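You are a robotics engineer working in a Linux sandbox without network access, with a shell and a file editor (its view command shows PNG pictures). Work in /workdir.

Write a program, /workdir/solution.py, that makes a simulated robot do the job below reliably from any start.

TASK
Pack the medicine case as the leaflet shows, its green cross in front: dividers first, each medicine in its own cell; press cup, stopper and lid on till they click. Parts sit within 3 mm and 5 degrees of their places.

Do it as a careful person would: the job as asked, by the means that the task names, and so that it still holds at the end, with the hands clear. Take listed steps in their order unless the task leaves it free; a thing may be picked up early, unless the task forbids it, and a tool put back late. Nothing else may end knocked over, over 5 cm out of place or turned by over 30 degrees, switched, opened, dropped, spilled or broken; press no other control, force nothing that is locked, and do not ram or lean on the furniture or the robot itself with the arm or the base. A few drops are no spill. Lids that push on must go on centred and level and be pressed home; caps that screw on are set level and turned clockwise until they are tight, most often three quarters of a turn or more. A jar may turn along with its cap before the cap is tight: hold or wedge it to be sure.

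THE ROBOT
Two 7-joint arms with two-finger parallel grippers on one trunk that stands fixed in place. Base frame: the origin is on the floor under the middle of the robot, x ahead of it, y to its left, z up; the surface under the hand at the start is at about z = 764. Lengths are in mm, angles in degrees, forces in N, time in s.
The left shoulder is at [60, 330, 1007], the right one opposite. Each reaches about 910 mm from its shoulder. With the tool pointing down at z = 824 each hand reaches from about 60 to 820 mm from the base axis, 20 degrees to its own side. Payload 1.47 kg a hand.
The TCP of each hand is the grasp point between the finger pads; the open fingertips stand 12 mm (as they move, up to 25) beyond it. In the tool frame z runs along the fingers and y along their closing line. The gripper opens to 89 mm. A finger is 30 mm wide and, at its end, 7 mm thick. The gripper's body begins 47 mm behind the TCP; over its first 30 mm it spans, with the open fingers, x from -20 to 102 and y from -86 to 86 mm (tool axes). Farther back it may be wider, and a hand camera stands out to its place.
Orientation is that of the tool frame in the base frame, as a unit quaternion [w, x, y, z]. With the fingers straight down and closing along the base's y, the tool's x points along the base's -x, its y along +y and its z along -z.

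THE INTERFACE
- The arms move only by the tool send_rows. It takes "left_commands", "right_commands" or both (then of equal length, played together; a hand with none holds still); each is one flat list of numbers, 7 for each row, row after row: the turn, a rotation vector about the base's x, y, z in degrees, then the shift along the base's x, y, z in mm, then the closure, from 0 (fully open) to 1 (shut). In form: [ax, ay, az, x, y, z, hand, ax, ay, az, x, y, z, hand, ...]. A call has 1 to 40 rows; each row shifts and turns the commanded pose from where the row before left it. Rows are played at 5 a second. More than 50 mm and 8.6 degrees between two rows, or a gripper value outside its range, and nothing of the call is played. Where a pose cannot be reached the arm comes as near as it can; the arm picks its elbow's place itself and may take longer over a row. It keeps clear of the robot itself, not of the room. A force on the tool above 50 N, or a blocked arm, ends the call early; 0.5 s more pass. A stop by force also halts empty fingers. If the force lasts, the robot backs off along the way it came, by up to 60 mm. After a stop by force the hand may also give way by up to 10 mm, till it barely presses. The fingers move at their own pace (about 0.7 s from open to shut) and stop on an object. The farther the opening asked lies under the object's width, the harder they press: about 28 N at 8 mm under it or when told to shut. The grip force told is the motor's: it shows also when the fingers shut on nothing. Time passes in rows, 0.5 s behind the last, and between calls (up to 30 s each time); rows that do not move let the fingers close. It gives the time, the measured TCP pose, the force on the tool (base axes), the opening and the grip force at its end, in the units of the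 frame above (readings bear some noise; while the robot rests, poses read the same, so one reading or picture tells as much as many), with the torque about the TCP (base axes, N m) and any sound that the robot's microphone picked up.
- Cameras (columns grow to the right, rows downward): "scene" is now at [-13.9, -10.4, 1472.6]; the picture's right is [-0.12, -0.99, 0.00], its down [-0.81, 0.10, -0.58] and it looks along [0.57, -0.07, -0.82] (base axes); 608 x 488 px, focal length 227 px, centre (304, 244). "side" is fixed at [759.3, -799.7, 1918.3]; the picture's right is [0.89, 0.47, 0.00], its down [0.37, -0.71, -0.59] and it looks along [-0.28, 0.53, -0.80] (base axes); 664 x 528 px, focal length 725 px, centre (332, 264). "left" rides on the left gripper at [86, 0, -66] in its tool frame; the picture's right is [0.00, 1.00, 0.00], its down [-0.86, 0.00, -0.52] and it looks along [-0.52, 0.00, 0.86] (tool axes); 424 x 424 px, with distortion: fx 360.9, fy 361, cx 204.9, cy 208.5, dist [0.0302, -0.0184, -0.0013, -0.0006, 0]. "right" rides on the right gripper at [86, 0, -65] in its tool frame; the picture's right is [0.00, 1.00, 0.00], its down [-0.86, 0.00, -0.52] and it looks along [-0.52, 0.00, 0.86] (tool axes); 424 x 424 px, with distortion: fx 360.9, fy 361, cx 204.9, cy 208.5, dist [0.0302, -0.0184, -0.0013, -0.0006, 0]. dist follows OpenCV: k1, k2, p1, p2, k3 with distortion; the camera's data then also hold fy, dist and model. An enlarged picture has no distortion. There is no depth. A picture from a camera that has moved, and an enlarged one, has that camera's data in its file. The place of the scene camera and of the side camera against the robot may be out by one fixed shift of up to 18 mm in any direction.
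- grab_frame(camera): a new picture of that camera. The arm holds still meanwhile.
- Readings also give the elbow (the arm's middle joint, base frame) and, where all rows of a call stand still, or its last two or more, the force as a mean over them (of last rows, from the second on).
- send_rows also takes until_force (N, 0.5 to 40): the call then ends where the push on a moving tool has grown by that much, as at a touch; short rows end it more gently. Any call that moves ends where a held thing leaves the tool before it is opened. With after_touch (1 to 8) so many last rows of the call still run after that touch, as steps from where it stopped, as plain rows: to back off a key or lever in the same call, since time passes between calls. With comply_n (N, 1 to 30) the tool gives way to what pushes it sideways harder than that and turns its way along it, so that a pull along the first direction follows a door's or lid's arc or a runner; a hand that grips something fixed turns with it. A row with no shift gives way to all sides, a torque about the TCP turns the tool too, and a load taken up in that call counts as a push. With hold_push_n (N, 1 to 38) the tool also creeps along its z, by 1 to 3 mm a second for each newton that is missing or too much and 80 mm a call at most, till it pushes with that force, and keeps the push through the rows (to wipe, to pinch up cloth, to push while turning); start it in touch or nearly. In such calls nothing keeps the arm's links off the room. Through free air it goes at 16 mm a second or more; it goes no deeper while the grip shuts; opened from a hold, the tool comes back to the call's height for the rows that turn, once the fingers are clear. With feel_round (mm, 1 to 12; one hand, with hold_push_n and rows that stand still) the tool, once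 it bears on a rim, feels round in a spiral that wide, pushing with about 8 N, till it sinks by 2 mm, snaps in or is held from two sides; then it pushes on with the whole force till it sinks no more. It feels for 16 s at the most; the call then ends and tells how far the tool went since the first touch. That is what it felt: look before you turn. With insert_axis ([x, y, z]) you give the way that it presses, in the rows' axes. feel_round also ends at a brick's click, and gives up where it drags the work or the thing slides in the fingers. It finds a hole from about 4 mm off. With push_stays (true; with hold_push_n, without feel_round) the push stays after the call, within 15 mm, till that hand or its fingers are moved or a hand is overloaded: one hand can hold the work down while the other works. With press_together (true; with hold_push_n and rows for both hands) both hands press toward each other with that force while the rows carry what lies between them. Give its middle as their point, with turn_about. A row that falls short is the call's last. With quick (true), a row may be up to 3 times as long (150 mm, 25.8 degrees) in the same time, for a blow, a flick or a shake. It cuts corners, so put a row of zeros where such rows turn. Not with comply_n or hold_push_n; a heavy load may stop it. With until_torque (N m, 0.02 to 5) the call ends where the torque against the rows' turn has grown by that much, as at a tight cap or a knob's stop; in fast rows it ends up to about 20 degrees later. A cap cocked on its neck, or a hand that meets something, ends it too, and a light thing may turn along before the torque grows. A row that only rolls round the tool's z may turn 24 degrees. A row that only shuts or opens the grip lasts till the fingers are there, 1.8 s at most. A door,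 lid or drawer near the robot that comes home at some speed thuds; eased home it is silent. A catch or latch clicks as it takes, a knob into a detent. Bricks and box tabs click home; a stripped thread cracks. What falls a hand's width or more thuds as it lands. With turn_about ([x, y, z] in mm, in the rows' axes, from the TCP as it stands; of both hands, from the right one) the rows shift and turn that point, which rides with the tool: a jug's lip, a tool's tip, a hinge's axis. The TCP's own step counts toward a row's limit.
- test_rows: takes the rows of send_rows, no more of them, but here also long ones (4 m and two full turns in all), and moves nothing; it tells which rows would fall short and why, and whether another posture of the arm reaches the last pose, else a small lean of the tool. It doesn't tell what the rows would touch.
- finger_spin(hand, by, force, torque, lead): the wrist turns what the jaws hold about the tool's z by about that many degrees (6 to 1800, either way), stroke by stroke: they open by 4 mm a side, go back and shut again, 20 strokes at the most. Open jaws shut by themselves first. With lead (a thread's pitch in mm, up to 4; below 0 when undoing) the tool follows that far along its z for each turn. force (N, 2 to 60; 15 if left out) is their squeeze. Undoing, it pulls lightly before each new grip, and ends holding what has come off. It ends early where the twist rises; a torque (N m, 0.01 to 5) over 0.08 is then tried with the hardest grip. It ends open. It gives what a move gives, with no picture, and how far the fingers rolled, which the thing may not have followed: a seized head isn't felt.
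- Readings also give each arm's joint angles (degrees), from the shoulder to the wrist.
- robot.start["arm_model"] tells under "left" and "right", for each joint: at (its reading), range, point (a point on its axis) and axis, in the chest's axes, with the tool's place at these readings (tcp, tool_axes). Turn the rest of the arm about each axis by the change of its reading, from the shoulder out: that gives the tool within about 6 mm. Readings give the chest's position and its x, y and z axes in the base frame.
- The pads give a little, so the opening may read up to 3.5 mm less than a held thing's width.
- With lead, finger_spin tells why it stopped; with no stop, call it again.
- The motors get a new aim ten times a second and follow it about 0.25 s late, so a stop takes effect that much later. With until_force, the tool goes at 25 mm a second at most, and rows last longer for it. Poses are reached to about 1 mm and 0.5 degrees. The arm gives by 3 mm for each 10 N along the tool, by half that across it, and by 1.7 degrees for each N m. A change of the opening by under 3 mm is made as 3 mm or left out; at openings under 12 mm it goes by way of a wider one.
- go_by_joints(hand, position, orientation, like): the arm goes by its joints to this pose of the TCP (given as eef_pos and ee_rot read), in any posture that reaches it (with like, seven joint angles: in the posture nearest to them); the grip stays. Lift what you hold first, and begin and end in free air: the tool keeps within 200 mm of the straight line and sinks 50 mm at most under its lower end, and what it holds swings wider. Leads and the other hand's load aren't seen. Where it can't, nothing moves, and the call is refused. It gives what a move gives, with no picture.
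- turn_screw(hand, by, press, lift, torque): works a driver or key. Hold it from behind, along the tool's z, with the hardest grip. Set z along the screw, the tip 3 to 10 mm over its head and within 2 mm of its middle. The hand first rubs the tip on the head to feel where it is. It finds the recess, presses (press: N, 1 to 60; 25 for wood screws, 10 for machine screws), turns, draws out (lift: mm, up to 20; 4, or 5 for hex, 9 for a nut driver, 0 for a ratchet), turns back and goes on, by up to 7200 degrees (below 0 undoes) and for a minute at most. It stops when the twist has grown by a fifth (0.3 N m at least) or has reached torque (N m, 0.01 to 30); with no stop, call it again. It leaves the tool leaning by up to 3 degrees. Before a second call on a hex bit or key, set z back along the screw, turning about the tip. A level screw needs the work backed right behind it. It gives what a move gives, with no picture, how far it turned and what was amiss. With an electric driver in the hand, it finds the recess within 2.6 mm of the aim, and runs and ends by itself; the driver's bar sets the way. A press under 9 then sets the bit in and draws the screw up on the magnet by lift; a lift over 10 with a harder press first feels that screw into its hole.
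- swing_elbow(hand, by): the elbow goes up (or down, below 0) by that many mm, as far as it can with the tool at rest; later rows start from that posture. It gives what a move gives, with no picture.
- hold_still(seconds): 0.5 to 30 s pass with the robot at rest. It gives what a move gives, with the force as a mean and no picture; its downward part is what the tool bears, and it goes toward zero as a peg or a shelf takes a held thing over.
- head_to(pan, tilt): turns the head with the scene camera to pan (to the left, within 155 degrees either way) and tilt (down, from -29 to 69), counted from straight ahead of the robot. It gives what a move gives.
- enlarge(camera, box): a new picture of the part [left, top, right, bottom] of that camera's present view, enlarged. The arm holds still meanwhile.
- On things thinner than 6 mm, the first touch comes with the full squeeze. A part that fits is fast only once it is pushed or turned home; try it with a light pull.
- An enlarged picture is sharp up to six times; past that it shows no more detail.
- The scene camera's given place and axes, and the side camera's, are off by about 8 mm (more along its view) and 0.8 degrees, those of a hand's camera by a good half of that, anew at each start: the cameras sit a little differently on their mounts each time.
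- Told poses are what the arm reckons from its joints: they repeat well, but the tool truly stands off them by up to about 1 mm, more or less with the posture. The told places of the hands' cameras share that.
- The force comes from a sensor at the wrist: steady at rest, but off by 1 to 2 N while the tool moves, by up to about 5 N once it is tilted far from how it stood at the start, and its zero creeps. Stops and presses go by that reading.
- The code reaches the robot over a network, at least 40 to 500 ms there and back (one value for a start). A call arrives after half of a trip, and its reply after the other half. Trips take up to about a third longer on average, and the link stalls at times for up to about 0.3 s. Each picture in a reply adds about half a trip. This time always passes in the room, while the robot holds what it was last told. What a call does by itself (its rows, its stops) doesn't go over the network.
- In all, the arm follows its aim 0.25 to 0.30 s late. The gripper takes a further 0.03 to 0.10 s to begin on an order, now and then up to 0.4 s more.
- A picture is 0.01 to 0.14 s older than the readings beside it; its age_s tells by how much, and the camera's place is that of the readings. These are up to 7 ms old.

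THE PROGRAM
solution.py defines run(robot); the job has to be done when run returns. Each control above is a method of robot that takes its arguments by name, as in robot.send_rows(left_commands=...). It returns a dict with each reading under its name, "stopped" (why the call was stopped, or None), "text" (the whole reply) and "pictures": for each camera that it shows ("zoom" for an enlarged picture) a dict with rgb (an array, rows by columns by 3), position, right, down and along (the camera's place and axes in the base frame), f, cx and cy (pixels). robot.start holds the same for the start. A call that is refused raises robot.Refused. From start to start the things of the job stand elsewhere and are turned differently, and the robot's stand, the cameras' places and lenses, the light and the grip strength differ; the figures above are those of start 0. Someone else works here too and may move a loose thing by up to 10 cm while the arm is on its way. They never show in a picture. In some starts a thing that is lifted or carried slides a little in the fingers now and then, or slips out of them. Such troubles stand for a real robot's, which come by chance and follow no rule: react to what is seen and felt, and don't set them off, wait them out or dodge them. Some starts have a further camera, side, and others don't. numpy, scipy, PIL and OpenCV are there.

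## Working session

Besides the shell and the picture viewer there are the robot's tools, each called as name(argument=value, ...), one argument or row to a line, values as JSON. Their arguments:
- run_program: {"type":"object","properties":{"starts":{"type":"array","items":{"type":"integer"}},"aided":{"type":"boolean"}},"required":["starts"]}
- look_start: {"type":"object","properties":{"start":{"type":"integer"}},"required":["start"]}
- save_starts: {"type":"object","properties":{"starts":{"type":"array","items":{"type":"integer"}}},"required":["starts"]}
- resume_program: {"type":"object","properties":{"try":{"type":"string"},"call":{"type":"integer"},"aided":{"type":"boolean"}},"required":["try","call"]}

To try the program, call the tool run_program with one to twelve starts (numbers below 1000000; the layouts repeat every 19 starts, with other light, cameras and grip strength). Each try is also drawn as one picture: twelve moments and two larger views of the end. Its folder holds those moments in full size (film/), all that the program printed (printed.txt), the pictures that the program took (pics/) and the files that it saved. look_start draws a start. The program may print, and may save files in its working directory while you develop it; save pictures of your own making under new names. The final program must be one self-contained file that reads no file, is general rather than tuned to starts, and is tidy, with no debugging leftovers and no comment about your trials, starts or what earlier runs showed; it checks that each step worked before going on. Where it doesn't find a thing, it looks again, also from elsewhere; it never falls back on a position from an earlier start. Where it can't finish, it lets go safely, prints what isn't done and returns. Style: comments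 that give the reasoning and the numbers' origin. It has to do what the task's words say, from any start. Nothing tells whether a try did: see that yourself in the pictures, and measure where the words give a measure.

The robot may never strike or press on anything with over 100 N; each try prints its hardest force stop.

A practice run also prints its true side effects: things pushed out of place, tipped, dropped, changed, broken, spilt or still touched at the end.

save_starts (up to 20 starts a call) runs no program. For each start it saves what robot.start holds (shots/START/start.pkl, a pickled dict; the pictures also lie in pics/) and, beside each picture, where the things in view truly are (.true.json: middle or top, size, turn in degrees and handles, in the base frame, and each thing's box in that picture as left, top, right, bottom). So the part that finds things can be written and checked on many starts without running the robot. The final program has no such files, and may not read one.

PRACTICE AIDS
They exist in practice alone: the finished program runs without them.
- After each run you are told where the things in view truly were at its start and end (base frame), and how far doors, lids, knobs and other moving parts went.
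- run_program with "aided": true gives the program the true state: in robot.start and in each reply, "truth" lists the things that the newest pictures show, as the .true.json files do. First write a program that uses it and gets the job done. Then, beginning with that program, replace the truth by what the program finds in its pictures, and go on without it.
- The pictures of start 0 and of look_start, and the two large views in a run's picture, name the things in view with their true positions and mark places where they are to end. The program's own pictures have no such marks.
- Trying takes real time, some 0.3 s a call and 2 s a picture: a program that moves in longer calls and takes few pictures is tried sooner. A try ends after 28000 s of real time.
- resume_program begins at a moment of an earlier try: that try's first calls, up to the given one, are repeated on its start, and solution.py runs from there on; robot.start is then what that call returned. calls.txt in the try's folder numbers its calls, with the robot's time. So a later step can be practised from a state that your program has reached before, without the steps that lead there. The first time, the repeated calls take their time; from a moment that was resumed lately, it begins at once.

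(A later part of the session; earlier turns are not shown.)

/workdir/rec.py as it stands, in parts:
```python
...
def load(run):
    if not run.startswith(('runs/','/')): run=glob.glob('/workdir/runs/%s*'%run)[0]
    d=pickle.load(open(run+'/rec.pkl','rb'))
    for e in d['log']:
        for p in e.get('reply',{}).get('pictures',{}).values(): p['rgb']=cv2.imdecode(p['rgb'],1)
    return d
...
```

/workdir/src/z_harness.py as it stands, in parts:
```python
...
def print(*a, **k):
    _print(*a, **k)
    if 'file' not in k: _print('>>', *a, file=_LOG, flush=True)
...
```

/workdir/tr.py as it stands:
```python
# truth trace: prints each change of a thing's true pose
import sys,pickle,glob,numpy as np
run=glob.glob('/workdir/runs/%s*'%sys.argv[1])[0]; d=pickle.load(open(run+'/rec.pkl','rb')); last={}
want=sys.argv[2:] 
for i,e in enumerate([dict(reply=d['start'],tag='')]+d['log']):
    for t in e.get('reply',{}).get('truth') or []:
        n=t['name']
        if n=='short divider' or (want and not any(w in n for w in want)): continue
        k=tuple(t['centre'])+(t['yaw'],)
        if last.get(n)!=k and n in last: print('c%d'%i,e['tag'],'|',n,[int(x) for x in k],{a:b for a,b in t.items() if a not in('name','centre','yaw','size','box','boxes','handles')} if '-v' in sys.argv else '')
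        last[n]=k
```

View /workdir/v/a.png

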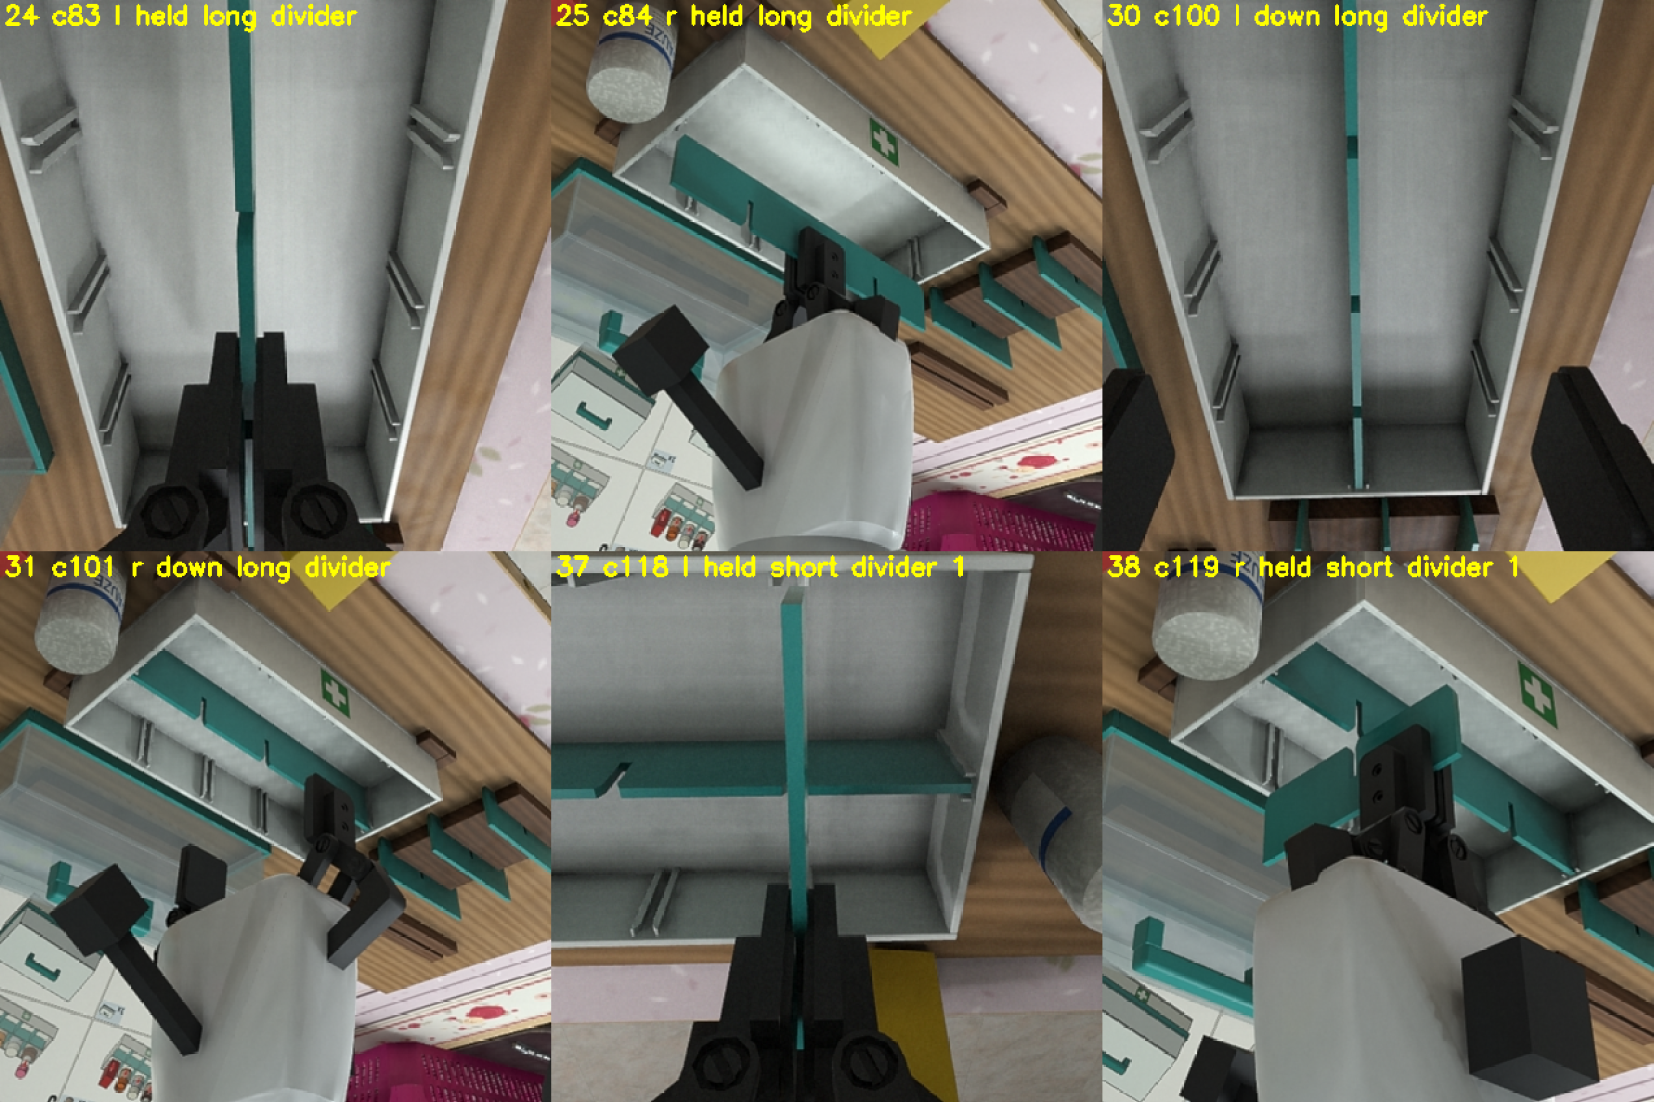

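```bash
cd /workdir && cat > t30.py <<'E'
import pickle,glob,sys,numpy as np,re
np.set_printoptions(precision=1,suppress=True,linewidth=200)
for run in sorted(glob.glob('runs/015_start*')):
    d=pickle.load(open(run+'/rec.pkl','rb')); L=d['log']
    downs=[(int(l.split()[0][1:]),l.strip()) for l in open(run+'/log.txt') if ' down ' in l and 'divider' in l]
    print('==',run)
    for c,l in downs:
        tr=None
        for e in L[c-1::-1]:
            if e['call']=='enlarge':
                t=e['reply'].get('truth') or []
                dv=[x for x in t if 'divider' in x['name'] and x['centre'][2]>815]; cs=[x for x in t if x['name']=='medicine case']
                if dv and cs: tr=(dv[0],cs[0]); break
                if e is L[c-6]: break
        sn=[s for s in d['snaps'] if s['i']==c][0]
        if tr:
            a,b=tr; R=np.radians(b['yaw']+90); o=np.array(a['centre'])-b['centre']; o=np.array([o[0]*np.cos(R)+o[1]*np.sin(R),-o[0]*np.sin(R)+o[1]*np.cos(R)])
            o[1]-=round(o[1]/50.75)*50.75
            print(l[:62],'| true',o,(a['yaw']-b['yaw']+45)%90-45,a.get('tilt'),'case err',(sn['case'][:2,3]-b['centre'][:2]))
        else: print(l[:62])
E
python3 t30.py | awk 'NR<=130'
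```

```text
== runs/015_start38
c83 t197 down long divider 13.8 [ 0.2  0.6 -0.3] [-0.6 -1.  13 | true [ 0. -2.] 0.0 0 case err [-0.2  0.9]
c88 t202 down long divider 29.4 [-0.4  1.   0.1] [-0.2  0.3 29 | true [0. 0.] 0.0 0 case err [0.  0.8]
c93 t208 down long divider 30.1 [-0.1  0.2 -0.5] [ 0.5 -0.1 30 | true [ 1. -2.] 0.0 0 case err [0.2 0.7]
c98 t213 down long divider 31.1 [-0.1  0.3  0. ] [-0.1  0.1 31 | true [ 0. -1.] 1.0 0 case err [0.2 0.8]
c103 t218 down long divider 29.9 [-0.2  0.3 -0.1] [ 0.1  0.3 2 | true [ 0. -1.] 0.0 0 case err [0.3 0.9]
c129 t271 down long divider 29.8 [0.1 0.8 0.3] [-0.6  0.3 29.8 | true [ 0. -1.] 0.0 0 case err [0.2 1. ]
c134 t276 down long divider 29.8 [0.3 1.3 0.8] [ 0.6  0.1 29.8 | true [ 0. -1.] 0.0 0 case err [-0.5  0.8]
c139 t282 down long divider 30.6 [-0.3  1.6  0.4] [-0.1  0.  3 | true [-1. -2.] 0.0 1 case err [-0.3  0.6]
c144 t286 down long divider 31.1 [0.1 0.1 0.2] [-0.9 -0.1 31.1 | true [ 0. -2.] 0.0 0 case err [0.1 0.7]
c149 t292 down long divider 30.0 [-0.1  0.   0.3] [ 0.3 -0.1 3 | true [ 0. -2.] 0.0 0 case err [0.2 0.6]
c180 t362 down short divider 1 -0.3 [ 0.1 -0.5  0.8] [ 0.7 -0. | true [-1.  -0.2] 0.0 0 case err [-0.   0.4]
c207 t413 down short divider 2 -0.4 [-0.3 -0.8  0.3] [-0.1 -0. | true [-1.  0.] 0.0 0 case err [-0.   0.4]
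c235 t460 down short divider 3 -0.3 [-0.3  0.2  0.7] [ 0.   0. | true [-1.   0.2] 0.0 0 case err [-0.3  0.1]
== runs/015_start39
c85 t200 down long divider 0.8 [ 0.1 -0.1  1.2] [-0.1 -0.5  0. | true [0. 0.] 0.0 1 case err [-0.9  0.5]
c110 t245 down short divider 1 1.1 [ 0.5 -0.2  0.6] [-0.1 -0.4 | true [0.  0.8] 0.0 0 case err [-1.9  0.9]
c136 t290 down short divider 2 0.6 [ 0.2 -0.3  1. ] [-0.3  0.4 | true [-1.  1.] -1.0 0 case err [-0.8  0.8]
c161 t330 down short divider 3 30.7 [ 0.1 -0.1  0.5] [-0.7 -0. | true [0.  0.2] -1.0 1 case err [-1.5  0.3]
c166 t335 down short divider 3 31.8 [ 0.2 -0.8  0.3] [ 0.5 -0. | true [1.  1.2] -1.0 0 case err [-0.5  0.6]
c171 t340 down short divider 3 34.1 [0. 0. 1.] [-0.1  0.8 34.1 | true [-0.9  2.2] 0.0 1 case err [-1.5  0.7]
c176 t348 down short divider 3 2.3 [-0.1 -1.1  1.8] [-0.1 -0.3 | true [-0.9  1.2] 0.0 0 case err [-1.5  0.8]
c181 t353 down short divider 3 32.5 [ 0.4 -0.2  0.5] [ 0.6  0. | true [1.  1.2] -2.0 1 case err [-0.6 -0.1]
c212 t422 down short divider 3 0.3 [0.6 0.  1.1] [ 0.6 -0.6  0 | true [ 1.  -0.8] 0.0 0 case err [-1.  -0.1]
== runs/015_start41
c88 t206 down long divider 0.4 [-0.3  0.1  0.4] [ 0.8  0.6  0. | true [0. 1.] 0.0 0 case err [0.1 0.1]
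== runs/015_start42
c88 t236 down long divider 0.2 [ 0.2 -0.2  0.1] [ 1.2 -0.8  0. | true [0. 0.] 0.0 0 case err [-0.1  0.6]
c113 t292 down short divider 1 0.7 [0.  0.2 0.6] [-0.1  0.6  0 | true [ 0.  -0.2] 0.0 0 case err [1.1 0.4]
c139 t345 down short divider 2 0.3 [ 0.5 -0.2  0.2] [ 0.6  0.1 | true [1. 0.] 0.0 0 case err [1.2 1.1]
c168 t414 down short divider 3 15.2 [ 0.9  1.1 -0.5] [-1.1 -0. | true [-1.  -0.8] 0.0 0 case err [0.4 0.7]
c173 t421 down short divider 3 29.4 [0.8 0.5 0. ] [ 0.6  0.5 2 | true [ 1.  -0.8] 0.0 1 case err [0.9 0.5]
c178 t428 down short divider 3 14.6 [ 0.9  2.4 -0.7] [-0.6  0. | true [ 0.  -1.8] -1.0 1 case err [1.1 0.4]
c183 t435 down short divider 3 32.9 [-0.1  0.1  1.1] [ 1.  -1. | true [ 0.  -1.8] 0.0 0 case err [0.9 0.4]
c188 t441 down short divider 3 29.0 [0.3 0.8 0.1] [-0.7  0.9 2 | true [-1.  -0.8] 0.0 0 case err [0.7 0.1]
c215 t497 down short divider 3 -0.3 [ 0.2 -0.3  0.2] [ 0.6  0. | true [0.  0.2] 1.0 1 case err [1.2 0.8]
== runs/015_start43
c78 t186 down long divider 0.7 [-0.6  0.   0.2] [0.2 0.4 0.7 0 | true [1. 1.] 0.0 0 case err [ 0.3 -0.4]
c129 t300 down short divider 1 1.3 [-0.9  0.   0.5] [ 0.1 -0.5 | true [-0.9 -0.2] 0.0 0 case err [ 0.3 -0.9]
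c155 t344 down short divider 2 1.3 [-0.6 -0.2  0.7] [-0.3  0.5 | true [-1.  1.] 0.0 1 case err [0.5 0.1]
c180 t393 down short divider 3 30.7 [ 0.4 -0.3 -1.1] [-0.2  0. | true [-1.1 -0.7] 1.0 1 case err [ 0.5 -0.6]
c185 t398 down short divider 3 31.0 [-0.4 -0.2  1. ] [-0.2  0. | true [-1.1  0.3] 1.0 1 case err [ 0.  -0.6]
c190 t402 down short divider 3 31.7 [-0.7 -0.4  0.8] [-0.  -0. | true [-1.1  0.3] 1.0 1 case err [-0.1 -0.3]
c195 t408 down short divider 3 8.6 [ 2.5 -0.7 -0.9] [-0.  -0.2 | true [-1.1  0.3] 0.0 1 case err [ 0.6 -0.5]
c200 t413 down short divider 3 31.3 [ 0.8 -0.5  0.5] [ 0.3  0. | true [-0.1 -0.7] 0.0 1 case err [ 0.6 -0.6]
c227 t457 down short divider 3 7.5 [ 0.9 -0.6 -0.6] [ 0.2  0.1 | true [-0.1  0.3] 0.0 1 case err [ 0.7 -0.5]
c232 t462 down short divider 3 31.2 [ 1.9 -0.3  1. ] [ 0.1  0. | true [-1.1  0.3] 0.0 1 case err [ 0.3 -0.3]
c237 t466 down short divider 3 30.7 [ 1.6 -0.1  1.1] [ 0.2  0. | true [-1.1  0.3] 0.0 1 case err [ 0.2 -0.3]
c242 t470 down short divider 3 30.0 [ 2.2 -0.7 -0.8] [ 0.1 -0. | true [-2.1  0.3] 0.0 1 case err [ 0.4 -0.3]
c247 t475 down short divider 3 31.9 [ 1.8 -0.2  0.5] [ 0.3  0. | true [-2.1  0.3] 0.0 1 case err [ 0.3 -0.7]
== runs/015_start44
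c85 t200 down long divider -0.2 [0.2 0.2 0.9] [ 0.5 -1.1 -0.2  | true [0. 0.] 0.0 1 case err [-0.6 -0.5]
c110 t243 down short divider 1 31.9 [-0.4  0.8  1.1] [ 0.6  0. | true [-1.  -0.2] 0.0 1 case err [-0.5 -0.2]
c115 t247 down short divider 1 34.6 [-0.3  0.2  0.2] [-0.9 -0. | true [-2.  -1.2] 0.0 1 case err [-0.5 -0.2]
c120 t255 down short divider 1 1.4 [-0.3  0.1  0.5] [ 0.2  0.8 | true [-1.  -0.2] 0.0 1 case err [-0.5 -0.2]
c146 t298 down short divider 2 0.8 [ 0.3  1.2 -0.1] [-0.5  0.3 | true [-1. -1.] 0.0 0 case err [ 0.5 -0.2]
c172 t335 down short divider 3 19.5 [-0.3  1.1 -0.3] [-0.2  0. | true [-1.  -1.8] 0.0 0 case err [ 0.5 -0.2]
c177 t339 down short divider 3 30.9 [-0.5  0.2 -0.4] [ 0.4  0. | true [ 0.  -1.8] 0.0 0 case err [ 0.5 -0.2]
c182 t344 down short divider 3 19.2 [-0.1  0.9 -0.2] [-0.7  0. | true [-1.  -1.8] 0.0 1 case err [ 0.5 -0.2]
c187 t352 down short divider 3 0.9 [0.4 1.4 0.4] [-0.1  0.2  0 | true [-1.  -1.8] 0.0 0 case err [ 0.5 -0.2]
== runs/015_start45
c90 t200 down long divider -0.3 [0.5 0.4 0.5] [ 0.5 -0.9 -0.3  | true [ 0. -1.] 0.0 0 case err [ 1.1 -0.4]
c116 t252 down short divider 1 0.6 [0.6 0.2 0.2] [0.1 0.5 0.6  | true [0.  1.8] 0.0 1 case err [ 0.7 -0.1]
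c144 t297 down short divider 2 2.1 [ 0.2 -0.7  0.8] [-0.7  0.1 | true [0. 2.] -1.0 1 case err [0.7 0.1]
c149 t301 down short divider 2 31.9 [ 0.4 -0.1  0.4] [ 0.1 -0. | true [1. 1.] -1.0 0 case err [0.7 0. ]
c154 t305 down short divider 2 33.2 [1.  0.4 0.4] [ 0.5  0.7 3 | true [1. 2.] -1.0 1 case err [0.9 0.1]
c159 t310 down short divider 2 20.4 [ 0.1 -1.2 -0.3] [-0.2 -0. | true [0. 1.] 0.0 0 case err [0.6 0.4]
c164 t315 down short divider 2 31.1 [ 0.2 -2.3 -0.2] [-0.4 -0. | true [0. 3.] 0.0 0 case err [0.5 0.3]
c193 t361 down short divider 2 33.0 [0.9 0.  0.6] [ 0.5  1.1 3 | true [-1.  2.] -1.0 1 case err [ 0.2 -0.1]
c198 t367 down short divider 2 8.4 [ 1.7 -1.6 -0.3] [-0.8 -0.5 | true [0. 1.] -1.0 1 case err [0.6 0.3]
c203 t372 down short divider 2 33.1 [0.8 0.2 0.7] [ 0.8  0.2 3 | true [0. 2.] -1.0 1 case err [0.3 0.3]
c208 t378 down short divider 2 11.2 [ 1.3 -1.2 -0.5] [-0.7 -0. | true [-1.  2.] 0.0 0 case err [0.2 0.1]
c213 t383 down short divider 2 31.5 [ 0.2  0.1 -0.1] [-0.1 -0. | true [0. 1.] -1.0 1 case err [0.2 0.5]
c239 t423 down short divider 2 10.1 [ 2.4 -2.  -1. ] [-0.9 -0. | true [-1.  1.] 0.0 1 case err [0.3 0.7]
c244 t431 down short divider 2 0.9 [ 0.7 -1.1  0.6] [-0.6 -0.2 | true [1. 1.] -1.0 1 case err [ 1.1 -0.2]
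c271 t471 down short divider 3 32.5 [0.8 0.1 0.3] [ 0.7 -0.3 3 | true [2.  1.2] 0.0 1 case err [0.6 0.2]
c276 t475 down short divider 3 34.1 [0.5 0.2 0.9] [ 0.6  0.5 3 | true [0.  2.2] 0.0 1 case err [0.2 0.2]
c281 t479 down short divider 3 33.6 [1.3 0.6 0.2] [ 0.2  0.3 3 | true [-1.   2.2] -1.0 1 case err [0.1 0.1]
c286 t483 down short divider 3 32.4 [ 0.5 -1.3 -0.5] [-0.8 -0. | true [1.  1.2] 0.0 1 case err [0.9 0.4]
c291 t487 down short divider 3 33.9 [0.6 0.2 1. ] [ 0.6  0.1 3 | true [1.  2.2] -1.0 1 case err [0.8 0.2]
c317 t534 down short divider 3 25.7 [ 1.6 -2.4 -1.1] [-1.1 -0. | true [0.  1.2] 0.0 0 case err [0.7 0.4]
c322 t539 down short divider 3 33.9 [0.7 0.3 1. ] [ 0.2  0.5 3 | true [1.  3.2] -1.0 1 case err [0.8 0.6]
c327 t543 down short divider 3 33.2 [ 0.8 -1.8  0.9] [ 0.  -0. | true [1.  2.2] 0.0 1 case err [0.8 0.7]
c332 t547 down short divider 3 32.8 [ 0.6 -1.9  0.3] [ 0.4  0. | true [0.  3.2] 0.0 0 case err [-0.1  0.7]
c337 t551 down short divider 3 34.0 [ 0.1 -0.9  1.3] [ 0.1  0. | true [0.  3.2] -1.0 1 case err [0.1 0.7]
== runs/015_start47
c89 t198 down long divider -1.2 [ 0.3 -0.3  0.3] [-0.2 -0.4 -1 | true [-1. -1.] 0.0 1 case err [-1.1  0.3]
c113 t238 down short divider 1 0.5 [ 0.  -0.2  0.5] [0.3 0.1 0 | true [ 0.  -0.2] 0.0 0 case err [-1.4  0.2]
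c139 t280 down short divider 2 0.8 [ 0.  -0.4  0.3] [ 0.1 -0.1 | true [0. 0.] 0.0 0 case err [-1.1  0.4]
c164 t320 down short divider 3 0.8 [ 0.3 -0.3  1.2] [ 0.4 -0.2 | true [ 1.  -0.8] 0.0 1 case err [-0.9  0.5]
== runs/015_start48
c80 t184 down long divider -0.1 [0.5 0.  0.1] [ 0.6  0.4 -0.1  | true [0. 0.] 0.0 0 case err [-1.1 -0.2]
c140 t317 down short divider 1 32.7 [ 0.8 -0.3 -0.4] [ 1.4  0. | true [1.  0.8] 0.0 0 case err [-2.3 -0.8]
c145 t324 down short divider 1 2.8 [0.4 0.1 0.7] [-0.4  0.4  2 | true [-1.9 -0.2] 0.0 0 case err [-1.8 -1. ]
c150 t332 down short divider 1 1.8 [ 0.9  0.1 -0.1] [ 0.1  0.  | true [ 0.  -0.2] 1.0 1 case err [-0.8  0. ]
== runs/015_start50
c84 t228 down long divider 0.3 [-0.1  0.1  0.8] [ 0.5 -1.2  0. | true [ 0. -1.] 0.0 1 case err [ 0.1 -0.8]
c109 t275 down short divider 1 -0.3 [0.3 0.  0.3] [ 0.   0.9 - | true [-1.  -0.2] 0.0 1 case err [ 0.5 -0.6]
c134 t325 down short divider 2 11.1 [-0.2  2.9  0.4] [ 0.2  0. | true [-1. -1.] 0.0 1 case err [-0.2 -1.2]
c139 t331 down short divider 2 33.1 [-0.1  0.2  0.6] [-0.  -1. | true [-1. -2.] 0.0 1 case err [-0.4 -0.5]
c144 t341 down short divider 2 -0.8 [-0.1  0.4  0.5] [ 0.   0. | true [-1.  0.] 0.0 1 case err [-0.2 -0.4]
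c173 t397 down short divider 3 12.3 [ 1.7 -0.3 -0.6] [ 0.   0. | true [-2.   0.2] 0.0 1 case err [-0.5  0.3]
c178 t404 down short divider 3 20.5 [ 1.3 -0.4 -0.7] [ 0.1  0. | true [-1.  -0.8] 0.0 1 case err [ 0.2 -0.4]
c183 t412 down short divider 3 15.3 [ 1.4  0.1 -0.5] [ 0.2 -0. | true [-2.  -0.8] 0.0 1 case err [0.1 0.3]
c188 t420 down short divider 3 8.0 [ 4.7 -1.4 -1.4] [-0.   0.3 | true [-2.   0.2] 0.0 1 case err [-0.   0.1]
c193 t427 down short divider 3 30.8 [2.5 0.6 0.5] [ 0.1 -0.5 3 | true [-1.   0.2] 0.0 1 case err [0.3 0.2]
c224 t485 down short divider 3 20.6 [ 2.1 -0.6 -0.7] [-0.   0. | true [-2.   1.2] 0.0 1 case err [-0.   0.4]
c229 t492 down short divider 3 18.6 [ 1.9  0.1 -0.4] [ 0.5 -0. | true [-1.  -0.8] 0.0 1 case err [ 0.1 -0.1]
c234 t499 down short divider 3 31.6 [2.  0.5 1. ] [-0.2  0.1 3 | true [-3.   0.2] 0.0 1 case err [-0.3  0.4]
c239 t505 down short divider 3 29.3 [ 2.4  0.9 -0.8] [ 0.3 -0. | true [-2.  -0.8] 0.0 1 case err [-0.4  0.3]
c244 t512 down short divider 3 29.5 [ 2.9 -0.2 -1. ] [ 0.4  0. | true [-3.  -0.8] 0.0 1 case err [-0.4  0.6]
c274 t590 down short divider 3 1.0 [-0.1 -0.3  1.1] [ 0.6  1.  | true [0.  1.2] 0.0 0 case err [-0.3 -0.5]
== runs/015_start52
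c86 t226 down long divider 6.7 [ 0.2 -0.1  1.1] [-0.6  0.3  6. | true [-1.  1.] 0.0 1 case err [0.6 0. ]
c91 t236 down long divider 26.7 [ 1.4 -0.2 -0.5] [ 0.1  0.4 26 | true [ 0. -1.] 0.0 2 case err [ 0.5 -0. ]
c96 t246 down long divider 0.0 [1.3 0.7 1.6] [-0.1  0.5  0.  - | true [-2.  0.] 0.0 1 case err [0.6 0.1]
c121 t292 down short divider 1 32.7 [-0.1  0.2  0.6] [-0.4 -1. | true [-2.  -1.2] 0.0 1 case err [0.6 0.3]
c126 t299 down short divider 1 27.6 [ 2.9 -1.  -1.1] [ 0.8  0. | true [-2.  -0.2] 0.0 1 case err [0.5 0.1]
c131 t305 down short divider 1 30.0 [ 2.5  0.2 -0.8] [ 0.9  1. | true [-3.  -0.2] 0.0 1 case err [0.5 0.3]
c136 t312 down short divider 1 34.0 [1.4 0.  0.5] [-0.9 -1.8 3 | true [-3.  -2.2] 0.0 1 case err [0.5 0.1]
c141 t319 down short divider 1 26.4 [ 2.4  0.6 -0.3] [ 0.8  1. | true [-3.  -1.2] 0.0 1 case err [ 0.4 -0.1]
c173 t401 down short divider 1 -1.1 [-0.2 -0.3  1.2] [ 1.1 -0. | true [ 1.  -0.2] 0.0 0 case err [0.4 0.2]
c200 t462 down short divider 2 32.5 [0.  0.4 0. ] [-0.7 -0.4 3 | true [-2. -1.] 0.0 1 case err [ 0.3 -0.4]
c205 t472 down short divider 2 -0.5 [-0.8  0.9  2.7] [ 0.  -0. | true [-2. -1.] 1.0 1 case err [0.1 0.3]
c231 t527 down short divider 3 -0.3 [-0.6  0.6  1.7] [-0.3  0. | true [-2.   0.2] 1.0 0 case err [0.1 0.7]
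== runs/015_start54
c83 t195 down long divider -0.6 [ 0.4 -0.6  0.9] [ 0.4 -0.3 -0 | true [0. 0.] 0.0 1 case err [-1.4 -0.6]
c110 t248 down short divider 1 0.1 [ 0.3 -0.2  1. ] [ 0.2  0.  | true [0.  0.8] 0.0 0 case err [-1.7  0.2]
c136 t293 down short divider 2 0.0 [ 0.  -0.2  0.7] [ 0.9  0.3 | true [0. 0.] 0.0 0 case err [-0.9 -0.5]
c165 t339 down short divider 3 0.2 [ 0.1 -0.4  0.4] [ 0.3 -0.1 | true [-1.   0.2] 0.0 0 case err [-1.7  0.9]
```

```bash
cd /workdir && grep -A14 -m1 "measure tablet tube" runs/015_start38/log.txt | cut -c1-150; echo; grep -A10 -m1 "measure gauze" runs/015_start39/log.txt | cut -c1-150; grep -E "stock (gauze|saline)" runs/015_start39/log.txt; echo;  grep -A30 -m1 "measure tablet tube" runs/015_start42/log.txt | cut -c1-150; echo; grep -A14 -m1 "measure tablet tube" runs/015_start44/log.txt | cut -c1-150
```

```text
c303 t570 measure tablet tube at [ 299.3 -286.8  782.6] tilt 89.9 e0.66 c0.71 s2.0 True
c303 t570 off tablet tube [-186.  -270.9  -22.9] 89.9
c303 t570 plan tablet tube left 10.9 36 False False 20
>> tablet tube: there is no clear way for the left arm
c308 t590 measure tablet tube at [ 299.1 -286.9  781. ] tilt 88.2 e0.63 c0.65 s2.0 True
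c308 t590 off tablet tube [-186.2 -270.9  -23.6] 88.2
c308 t590 plan tablet tube left 10.7 36 False False 18
>> tablet tube: there is no clear way for the left arm
c313 t609 measure tablet tube at [ 299.  -287.   780.7] tilt 88.2 e0.62 c0.65 s2.0 True
c313 t609 off tablet tube [-186.3 -270.9  -23.9] 88.2
c313 t609 plan tablet tube left 10.8 36 False False 18
>> tablet tube: there is no clear way for the left arm
c318 t627 measure tablet tube at [ 298.8 -286.8  781. ] tilt 88.1 e0.62 c0.66 s2.0 True
c318 t627 off tablet tube [-186.5 -270.8  -23.6] 88.1
c318 t627 plan tablet tube left 10.6 36 False False 18

c279 t537 measure gauze at [570.1 422.6 769.1] tilt 18.7 e0.18 c0.14 s2.0 False
c285 t545 stock gauze at [766.8  99.7 777.8] tilt 80.9 e0.35 c0.58 s0.6
c292 t563 measure gauze at [766.4 116.9 773.5] tilt 86.2 e0.36 c0.74 s1.0 True
c292 t563 off gauze [261.7 150.3 -30.8] 86.2
>> gauze: there is no way to take the gauze
c296 t578 measure gauze at [766.  116.7 775.3] tilt 90.2 e0.38 c0.73 s1.0 True
c296 t578 off gauze [262.  150.  -31.2] 90.3
>> gauze: there is no way to take the gauze
c300 t593 measure gauze at [769.7  55.3 775.6] tilt 90.2 e0.40 c0.73 s1.0 True
c300 t593 flipped gauze 89.7
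c300 t593 off gauze [262.2 150.7 -30.8] 89.8
c63 t130 stock saline at [ 377.4 -393.6  797.2] tilt 98.4 e0.46 c0.65 s2.0
c63 t130 stock gauze at [532.3 445.6 784.3] tilt 90.4 e0.68 c0.61 s0.3
c120 t259 stock gauze at [552.8 396.7 797. ] tilt 91.7 e0.81 c0.36 s0.2
c285 t545 stock gauze at [766.8  99.7 777.8] tilt 80.9 e0.35 c0.58 s0.6

c253 t568 measure tablet tube at [ 429.1 -282.5  772.8] tilt 0.0 e0.52 c0.73 s2.0 True
c253 t568 flipped tablet tube 179.1
c253 t568 off tablet tube [-129.8 -318.    -4.4] 179.1
c253 t568 plan tablet tube right 10.2 36 False False 60
c256 t579 hover tablet tube at [ 429.1 -283.8  830.8] tilt 179.1 e0.53 c0.72 s1.0
c259 t586 closed tablet tube False 36.0 18.8 [ 1.  -0.3  0.1  0.2 -0.1 -0.5]
c265 t598 held tablet tube at [ 438.3 -315.8  823.5] tilt 90.7 e0.51 c0.66 s1.6 [ 2.2  0.3 -1.9  0.7 -0.6 -0.7]
c268 t602 held tablet tube at [ 436.9 -315.6  799.4] tilt 91.0 e0.49 c0.62 s1.6 [-0.5  0.1 -0.3 -0.1 -0.8 -0.1]
c270 t609 down tablet tube 0.4 [-0.7 -0.4  0.2] [ 0.8 -0.6  0.4  0.4 -0.   0.1]
c279 t625 measure tablet tube at [ 497.1 -317.9  791. ] tilt 91.0 e0.62 c0.75 s2.0 True
c279 t625 off tablet tube [ -90.8 -353.5  -15.6] 91.0
c279 t625 plan tablet tube right 8.5 36 False False 31
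c282 t637 hover tablet tube at [ 497.3 -318.1  792. ] tilt 91.0 e0.65 c0.62 s1.0
c285 t644 closed tablet tube False 36.3 18.8 [-0.4  0.4  0.3 -0.1  0.2 -0.1]
>> tablet tube: the right arm stopped: row 18 (row 18: joint 6 at its end (1 is at the shoulder); short by 5.0 mm and 5.0 degrees)
c307 t698 measure tablet tube at [ 473.5 -319.9  773.1] tilt 0.0 e0.60 c0.75 s2.0 True
c307 t698 off tablet tube [ -85.4 -355.2   -4. ] 0.0
c307 t698 plan tablet tube right 1.0 36 True False 0
c312 t711 hover tablet tube at [ 473.4 -319.8  772.8] tilt 0.0 e0.62 c0.79 s1.0
c315 t718 closed tablet tube False 36.3 17.3 [-0.  -0.  -0.2  0.1  0.1  0.2]
>> tablet tube: the right arm stopped: row 13 (row 13: joint 1, 6 at its end (1 is at the shoulder); short by 24.0 mm and 4.0 degrees)
c337 t762 measure tablet tube at [ 502.  -314.6  772.8] tilt 0.0 e0.62 c0.67 s2.0 True
c337 t762 off tablet tube [ -56.9 -349.9   -4.3] 0.0
c337 t762 plan tablet tube right 1.0 36 True False 0
c340 t768 hover tablet tube at [ 501.8 -314.3  772.9] tilt 0.0 e0.65 c0.79 s1.0
c343 t775 closed tablet tube False 36.3 18.8 [-0.3  0.4 -0.  -0.2  0.1  0.1]
>> tablet tube: the right arm stopped: row 12 (row 12: joint 1, 6 at its end (1 is at the shoulder); short by 17.0 mm and 3.0 degrees)
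c365 t819 measure tablet tube at [ 501.8 -315.6  772.9] tilt 0.0 e0.62 c0.66 s2.0 True
c365 t819 off tablet tube [ -57.2 -351.    -4.1] 0.0
c365 t819 plan tablet tube right 1.0 36 True False 0
c368 t826 hover tablet tube at [ 502.2 -315.6  773.1] tilt 0.0 e0.65 c0.76 s1.0

c229 t427 measure tablet tube at [ 604.  -250.5  772.6] tilt 0.0 e0.62 c0.81 s2.0 True
c229 t427 off tablet tube [  -0.4 -284.5   -2.8] 0.1
c229 t427 plan tablet tube right 1.1 36 True False 0
c236 t445 hover tablet tube at [ 603.8 -250.6  772.6] tilt 0.0 e0.67 c0.74 s1.0
c239 t450 closed tablet tube False 36.0 18.2 [ 0.7 -1.1 -0.2  0.1 -0.1 -0.4]
>> tablet tube: the right arm stopped: row 16 (row 16: joint 1 at its end (1 is at the shoulder); short by 12.0 mm and 2.0 degrees)
c253 t476 measure tablet tube at [ 682.4 -114.2  772.6] tilt 0.0 e0.66 c0.67 s2.0 True
c253 t476 off tablet tube [  78.  -148.3   -2.8] 0.1
c253 t476 plan tablet tube right 1.1 36 True False 0
c258 t485 hover tablet tube at [ 682.1 -114.7  772.8] tilt 0.0 e0.68 c0.69 s1.0
c261 t491 closed tablet tube False 36.4 16.3 [-0.7  0.5  1.1 -0.1 -0.1 -0.2]
>> tablet tube: the right arm stopped: row 10 (row 10: joint 1 at its end (1 is at the shoulder); short by 4.0 mm and 1.0 degrees)
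c275 t516 measure tablet tube at [ 682.7 -113.7  772.9] tilt 0.0 e0.69 c0.69 s2.0 True
c275 t516 off tablet tube [  78.3 -147.8   -2.5] 0.1
c275 t516 plan tablet tube right 1.1 36 True False 0
```

```bash
cd /workdir && grep -A26 -m1 "measure gauze" runs/015_start43/log.txt | cut -c1-150; echo;  grep -A28 -m1 "measure short divider 1" runs/015_start43/log.txt | cut -c1-150; python3 tr.py 015_start43 "medicine case" | head
```

```text
c319 t606 measure gauze at [ 330.6 -383.9  772.5] tilt 0.0 e0.47 c0.73 s2.0 True
c319 t606 off gauze [-119.4 -319.4   -3. ] 0.1
c319 t606 plan gauze right 0.0 36 True False 0
c321 t610 hover gauze at [ 331.2 -384.1  773.8] tilt 0.0 e0.54 c0.52 s1.0
c324 t615 closed gauze False 35.6 9.6 [-0.5  0.6 -0.2 -0.   0.  -0.1]
c329 t622 held gauze at [450.4 -63.9 853.1] tilt 6.4 e0.44 c0.72 s1.9 [ 0.6  0.   1.9  0.3  6.1 -0. ]
c332 t628 held gauze at [451.2 -60.7 818.6] tilt 5.4 e0.52 c0.60 s1.4 [ 2.8 -0.3 -4.2 -0.2 -5.2  0.2]
c334 t636 down gauze 5.2 [0.2 0.8 0.3] [ 0.1  0.6  5.2  0.   0.2 -0.3]
c337 t638 held gauze at [451.5 -62.9 814.1] tilt 2.5 e0.50 c0.65 s1.6 [ 2.5  0.8 -0.6 -0.4  2.4  0.1]
c339 t646 down gauze 5.0 [-0.2  0.6  0.5] [-0.1 -0.1  5.   0.1 -0.1  0.1]
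c342 t648 held gauze at [449.  -65.3 814.7] tilt 1.4 e0.52 c0.63 s1.5 [-1.8  0.   0.2  0.2 -1.5  0.3]
c344 t654 down gauze 4.3 [0.  0.1 1.1] [ 0.   0.2  4.3 -0.  -0.2 -0.2]
c347 t655 held gauze at [449.3 -63.9 814. ] tilt 0.7 e0.51 c0.64 s1.6 [0.5 0.  1.  0.3 0.6 0.2]
c349 t661 down gauze 3.6 [-0.3  0.3  0.2] [0.  0.2 3.6 0.2 0.2 0.1]
c352 t662 held gauze at [450.1 -64.  814.4] tilt 3.4 e0.55 c0.64 s1.6 [ 0.5 -0.2  0.4  0.1  3.7  0.1]
c354 t671 down gauze 3.4 [-0.1  0.5  0.4] [-0.2  0.3  3.4  0.  -0.1 -0. ]
>> gauze: the gauze does not go in
c365 t690 measure gauze at [ 493.4 -268.9  773.1] tilt 0.0 e0.49 c0.80 s2.0 True
c365 t690 off gauze [  42.8 -204.8   -2.2] 0.1
c365 t690 plan gauze right 0.0 36 True False 0
c368 t697 hover gauze at [ 494.2 -268.6  774.4] tilt 0.0 e0.57 c0.77 s1.0
c371 t701 closed gauze False 35.6 8.6 [ 0.2 -0.6  0.1  0.1  0.   0.1]
c376 t707 held gauze at [450.3 -65.3 852.7] tilt 4.6 e0.48 c0.71 s1.9 [-0.5  0.6  2.4  0.4  4.5 -0.2]
c379 t714 held gauze at [450.4 -62.5 817.6] tilt 4.5 e0.56 c0.60 s1.5 [ 1.4 -0.2 -3.6 -0.4 -4.6  0.1]
c381 t722 down gauze 3.7 [0.  0.4 1.3] [-0.2 -0.7  3.7  0.3 -0.1 -0.2]
c384 t724 held gauze at [450.9 -63.2 814.5] tilt 0.2 e0.50 c0.67 s1.7 [ 0.5  0.2 -0.1 -0.1  0.4  0.1]
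c386 t732 down gauze 4.0 [0.  0.4 0.4] [ 0.4 -0.   4.  -0.1  0.2  0.2]

c87 t197 measure short divider 1 at [415.9 119.9 772.8] tilt 0.0 e0.61 c0.51 s2.0 True
c87 t197 stock short divider 3 at [371.  120.  772.6] tilt 0.0 e0.62 c0.53 s2.0
c87 t197 off short divider 1 [-14.9 261.2  -3.5] 90.0
c87 t197 plan short divider 1 left 0.0 3 True False 0
c89 t212 hover short divider 1 at [415.5 119.4 773.3] tilt 0.0 e0.79 c0.44 s1.0
c92 t217 closed short divider 1 False 2.8 24.9 [-0.2  0.1  0.2  0.  -0.2 -0.5]
  [c93 stopped] stopped in row 4 (left hand): the held thing left the tool; the commanded pose is now the 
>> short divider 1: the left arm stopped: stopped in row 4 (left hand): the held thing left the tool; the commanded pose is now the measured one
c98 t224 stock short divider 1 at [415.4  96.1 786. ] tilt 0.0 e0.72 c0.53 s1.0
c102 t231 measure short divider 1 at [401.7 112.4 777. ] tilt 24.5 e0.54 c0.42 s1.8 True
c102 t231 off short divider 1 [-22.1 254.2  -0.9] 92.5
c102 t231 plan short divider 1 left 10.2 3 True False 24
c104 t246 hover short divider 1 at [402.1 112.  777. ] tilt 24.5 e0.71 c0.13 s0.8
c107 t250 closed short divider 1 False 6.9 27.2 [ 1.8 -0.1  1.   0.3 -0.6  0.1]
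>> short divider 1: the fingers did not get hold of the short divider 1
c114 t260 measure short divider 1 at [410.3 118.9 773. ] tilt 0.0 e0.72 c0.41 s1.3 True
c114 t260 stock short divider 2 at [366.3 119.6 772.6] tilt 0.0 e0.78 c0.43 s1.3
c114 t260 off short divider 1 [-20.6 260.2  -3.3] 89.6
c114 t260 plan short divider 1 left 0.7 3 True False 0
c116 t279 hover short divider 1 at [409.8 118.6 773.3] tilt 0.0 e0.82 c0.26 s0.6
c119 t285 closed short divider 1 False 3.2 24.3 [-0.  -0.3  0.4 -0.2 -0.1  0.1]
c124 t291 held short divider 1 at [ 429.3 -143.1  837.3] tilt 0.3 e0.67 c0.59 s0.9 [-1.2  1.  -0.4  0.3 -0.3 -0.1]
c127 t294 held short divider 1 at [ 427.1 -141.4  816.7] tilt 0.5 e0.66 c0.55 s0.9 [ 0.2 -0.2 -0.2 -0.   0.5  0.2]
c129 t300 down short divider 1 1.3 [-0.9  0.   0.5] [ 0.1 -0.5  1.3  0.  -0.2 -0.2]
c134 t304 inspect short divider 1 at [ 430.  -142.2  776.5] tilt 0.0 e0.75 c0.72 s1.0
c134 t304 off short divider 1 [ 3.2 -0.3  0.5] 0.1
c139 t313 measure short divider 2 at [365.5 119.1 772.1] tilt 0.0 e0.66 c0.60 s2.0 True
c139 t313 stock short divider 3 at [453.8 119.9 772.1] tilt 2.3 e0.59 c0.53 s2.0
c139 t313 off short divider 2 [-60.7 210.2  -4. ] 89.9
c111 closed short divider 1 | medicine case [426, -90, 792, -89] 
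c129 held short divider 1 | medicine case [426, -91, 792, -89] 
c155 held short divider 2 | medicine case [426, -90, 792, -89] 
c172 closed short divider 3 | medicine case [425, -90, 792, -89] 
c191 down short divider 3 | medicine case [424, -90, 792, -89] 
c196 down short divider 3 | medicine case [423, -89, 792, -89] 
c822 held gauze | medicine case [424, -89, 792, -89] 
```

```bash
cd /workdir && cat > t31.py <<'E'
import pickle,glob,sys,numpy as np
from scipy.spatial.transform import Rotation as R
np.set_printoptions(precision=0,suppress=True,linewidth=200)
d=pickle.load(open(glob.glob('runs/%s*'%sys.argv[1])[0]+'/rec.pkl','rb')); L=d['log']; arm=sys.argv[2]
print(np.array(d['start']['arm_model'][arm]['range']).T)
for i in range(int(sys.argv[3]),int(sys.argv[4])):
    e=L[i-1]; r=e.get('reply',{})
    if e['call']=='enlarge': print(i,'pic',e['kw']['camera']); continue
    if arm+'_eef_pos' not in r: print(i,e['call'],e.get('refused')); continue
    k=e['kw']; rows=k.get(arm+'_commands'); 
    if e['call']=='send_rows' and not rows: print(i,'other arm'); continue
    w,x,y,z=r[arm+'_ee_rot']; M=R.from_quat([x,y,z,w]).as_matrix()
    print(i,e['call'],len(rows)//7 if rows else '',np.array(r[arm+'_eef_pos']),'yaw %.0f lean %.0f'%(np.degrees(np.arctan2(M[1,0],M[0,0])),np.degrees(np.arccos(-M[2,2]))),np.array(r[arm+'_joint angles']),np.array(r[arm+'_elbow']),'F',np.array(r[arm+'_wrist_force']).round(1),'w',r[arm+'_gripper_width'],'t',r['t'],(r.get('stopped') or '')[:40],[v for k_,v in r.items() if 'reach' in k_])
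E
python3 t31.py 015_start44 right 224 262
```

```text
[[-175. -116. -175.   -3. -175.  -95. -175.]
 [ 175.  118.  175.  181.  175.  178.  175.]]
224 pic right
225 send_rows 18 [ 601. -184. 1009.] yaw 1 lean 68 [  -6.   -3.   12.  133.  107.   38. -108.] [  97. -323. 1302.] F [0. 1. 0.] w 88.9 t 417.1  []
226 send_rows 18 [ 408. -440.  821.] yaw 13 lean 27 [  -5.   -5.    6.  159.   91.  -10. -102.] [  89. -326. 1303.] F [-0. -0.  0.] w 88.9 t 421.6  []
227 swing_elbow  [ 408. -439.  822.] yaw 13 lean 28 [  -5.   -5.    6.  159.   91.  -10. -102.] [  88. -326. 1303.] F [-0.  0.  0.] w 88.9 t 422.5  ['row 1']
228 send_rows 16 [ 502. -278.  894.] yaw 14 lean 64 [-15.  14.  12. 167. -17. -64.  -3.] [ 181. -352. 1278.] F [0. 0. 0.] w 88.9 t 427.1  []
229 pic right
230 send_rows 18 [ 410. -406.  820.] yaw 13 lean 28 [ 35. -12. -35. 168.  56. -11. -71.] [  61. -367. 1302.] F [0. 0. 0.] w 88.9 t 433.1  []
231 swing_elbow  [ 410. -406.  820.] yaw 13 lean 28 [ 36. -12. -35. 168.  56. -11. -71.] [  60. -367. 1302.] F [ 0. -0.  0.] w 88.9 t 434.0  ['row 1']
232 send_rows 18 [ 583. -171.  989.] yaw 15 lean 60 [ 99. -45. -84. 140.  14.   3. -48.] [ 143. -524. 1217.] F [ 0.  0. -0.] w 88.9 t 438.2  []
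233 swing_elbow  [ 584. -170.  989.] yaw 15 lean 60 [ 91. -15. -80. 132.  80.  26. -93.] [ 113. -395. 1293.] F [0. 1. 0.] w 88.9 t 440.1  ['row 1']
234 send_rows 15 [ 605. -251.  882.] yaw 15 lean 0 [ 151.  -26. -138.  104.  -21.   57.    7.] [ 221. -378. 1253.] F [-0. -0.  0.] w 88.9 t 443.7  []
235 swing_elbow  [ 605. -252.  882.] yaw 15 lean 0 [ 160.  -23. -148.  105.  -14.   56.    3.] [ 216. -357. 1259.] F [ 0. -0. -0.] w 88.9 t 444.7  ['row 1']
236 pic right
237 send_rows 1 [ 604. -251.  882.] yaw 15 lean 0 [ 160.  -23. -148.  105.  -14.   56.    3.] [ 216. -357. 1259.] F [ 0. -0. -0.] w 53.6 t 446.1  []
238 send_rows 9 [ 605. -252.  836.] yaw 15 lean 0 [ 152.  -30. -139.  107.  -25.   52.   10.] [ 238. -385. 1239.] F [-0. -0.  0.] w 53.6 t 448.5  []
239 send_rows 1 [ 605. -252.  837.] yaw 15 lean 0 [ 152.  -30. -139.  107.  -25.   52.   10.] [ 238. -385. 1240.] F [-0. -0. -0.] w 36.0 t 449.7  []
240 send_rows 4 [ 605. -251.  882.] yaw 15 lean 0 [ 150.  -27. -136.  105.  -22.   57.    8.] [ 222. -382. 1252.] F [ 0.  0. -1.] w 36.0 t 451.9  []
241 send_rows 17 [608.  22. 930.] yaw 58 lean 0 [175. -69. -93.  64. -70.  96.   2.] [ 338. -300. 1110.] F [ 0. -0. -0.] w 36.0 t 456.1  ['row 16 (row 16: joint 1 at its end (1 is at the shoulder); short by 12.0 mm and 2.0 degrees)']
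242 send_rows 12 [ 683. -116.  876.] yaw 58 lean 0 [161. -73. -96.  66. -72.  92. -11.] [ 343. -371. 1088.] F [-0. -0. -0.] w 36.0 t 459.2  []
243 swing_elbow  [ 682. -115.  876.] yaw 58 lean 0 [ 172.  -51. -135.   69.  -35.   73.  -22.] [ 314. -328. 1161.] F [ 0. -0.  0.] w 36.0 t 460.7  ['row 1']
244 send_rows 18 [ 683. -115.  837.] yaw 58 lean 0 [ 170.  -55. -133.   71.  -40.   70.  -20.] [ 324. -336. 1145.] F [-0. -0.  0.] w 36.0 t 464.4 stopped in row 16 (right hand): the forc []
245 send_rows 1 [ 683. -116.  837.] yaw 58 lean 0 [ 170.  -55. -133.   71.  -40.   70.  -20.] [ 324. -336. 1145.] F [-0. -0. -0.] w 47.9 t 465.5  []
246 send_rows 5 [ 683. -115.  882.] yaw 58 lean 0 [ 170.  -53. -130.   68.  -39.   75.  -21.] [ 317. -333. 1157.] F [ 0. -0. -0.] w 47.9 t 467.1  []
247 send_rows 1 [ 683. -116.  881.] yaw 58 lean 0 [ 170.  -53. -130.   68.  -39.   75.  -21.] [ 317. -334. 1157.] F [0. 0. 0.] w 88.9 t 468.3  []
248 send_rows 6 [683. -73. 937.] yaw 90 lean 2 [ 176.  -67. -101.   50.  -67.   98.  -46.] [ 337. -300. 1113.] F [-0.  0.  0.] w 88.9 t 470.4  []
249 swing_elbow  [683. -73. 937.] yaw 90 lean 2 [ 175.  -67. -101.   50.  -67.   98.  -46.] [ 337. -301. 1113.] F [ 0. -0.  0.] w 88.9 t 471.3  ['row 1']
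250 pic right
251 send_rows 10 [ 682. -221.  895.] yaw 90 lean 64 [ 126. -103.  -80.   82.  -46.   71.  -70.] [ 270. -534.  951.] F [ 0.  1. -1.] w 88.9 t 474.1  []
252 swing_elbow  [ 682. -222.  894.] yaw 90 lean 64 [ 130.  -66. -116.   85.   10.   60. -100.] [ 275. -511. 1104.] F [ 0.  1. -0.] w 88.9 t 475.8  []
253 pic right
254 send_rows 18 [ 674. -126.  914.] yaw 22 lean 7 [ 170.  -50. -133.   66.  -28.   79.    9.] [ 310. -337. 1169.] F [ 0.  0. -0.] w 88.9 t 481.6  []
255 swing_elbow  [ 674. -126.  914.] yaw 22 lean 7 [ 172.  -48. -138.   66.  -24.   78.    7.] [ 306. -329. 1174.] F [-0.  0. -0.] w 88.9 t 482.6  ['row 1']
256 send_rows 4 [ 682. -114.  882.] yaw 13 lean 0 [ 170.  -53. -130.   68.  -40.   76.   25.] [ 317. -334. 1156.] F [-0.  0.  0.] w 88.9 t 484.0  []
257 swing_elbow  [ 682. -114.  882.] yaw 13 lean 0 [ 173.  -50. -136.   69.  -34.   73.   22.] [ 312. -324. 1165.] F [-0. -0. -0.] w 88.9 t 485.0  ['row 1']
258 pic right
259 send_rows 1 [ 682. -114.  882.] yaw 13 lean 0 [ 173.  -50. -136.   69.  -34.   73.   23.] [ 312. -324. 1165.] F [-0. -0. -0.] w 54.0 t 486.4  []
260 send_rows 9 [ 682. -114.  838.] yaw 13 lean 0 [ 171.  -54. -134.   72.  -39.   70.   25.] [ 322. -333. 1148.] F [ 0. -0. -0.] w 54.0 t 489.6  []
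261 send_rows 1 [ 682. -114.  838.] yaw 13 lean 0 [ 171.  -54. -134.   72.  -39.   70.   25.] [ 322. -333. 1148.] F [ 0. -0. -0.] w 36.4 t 491.3  []
```

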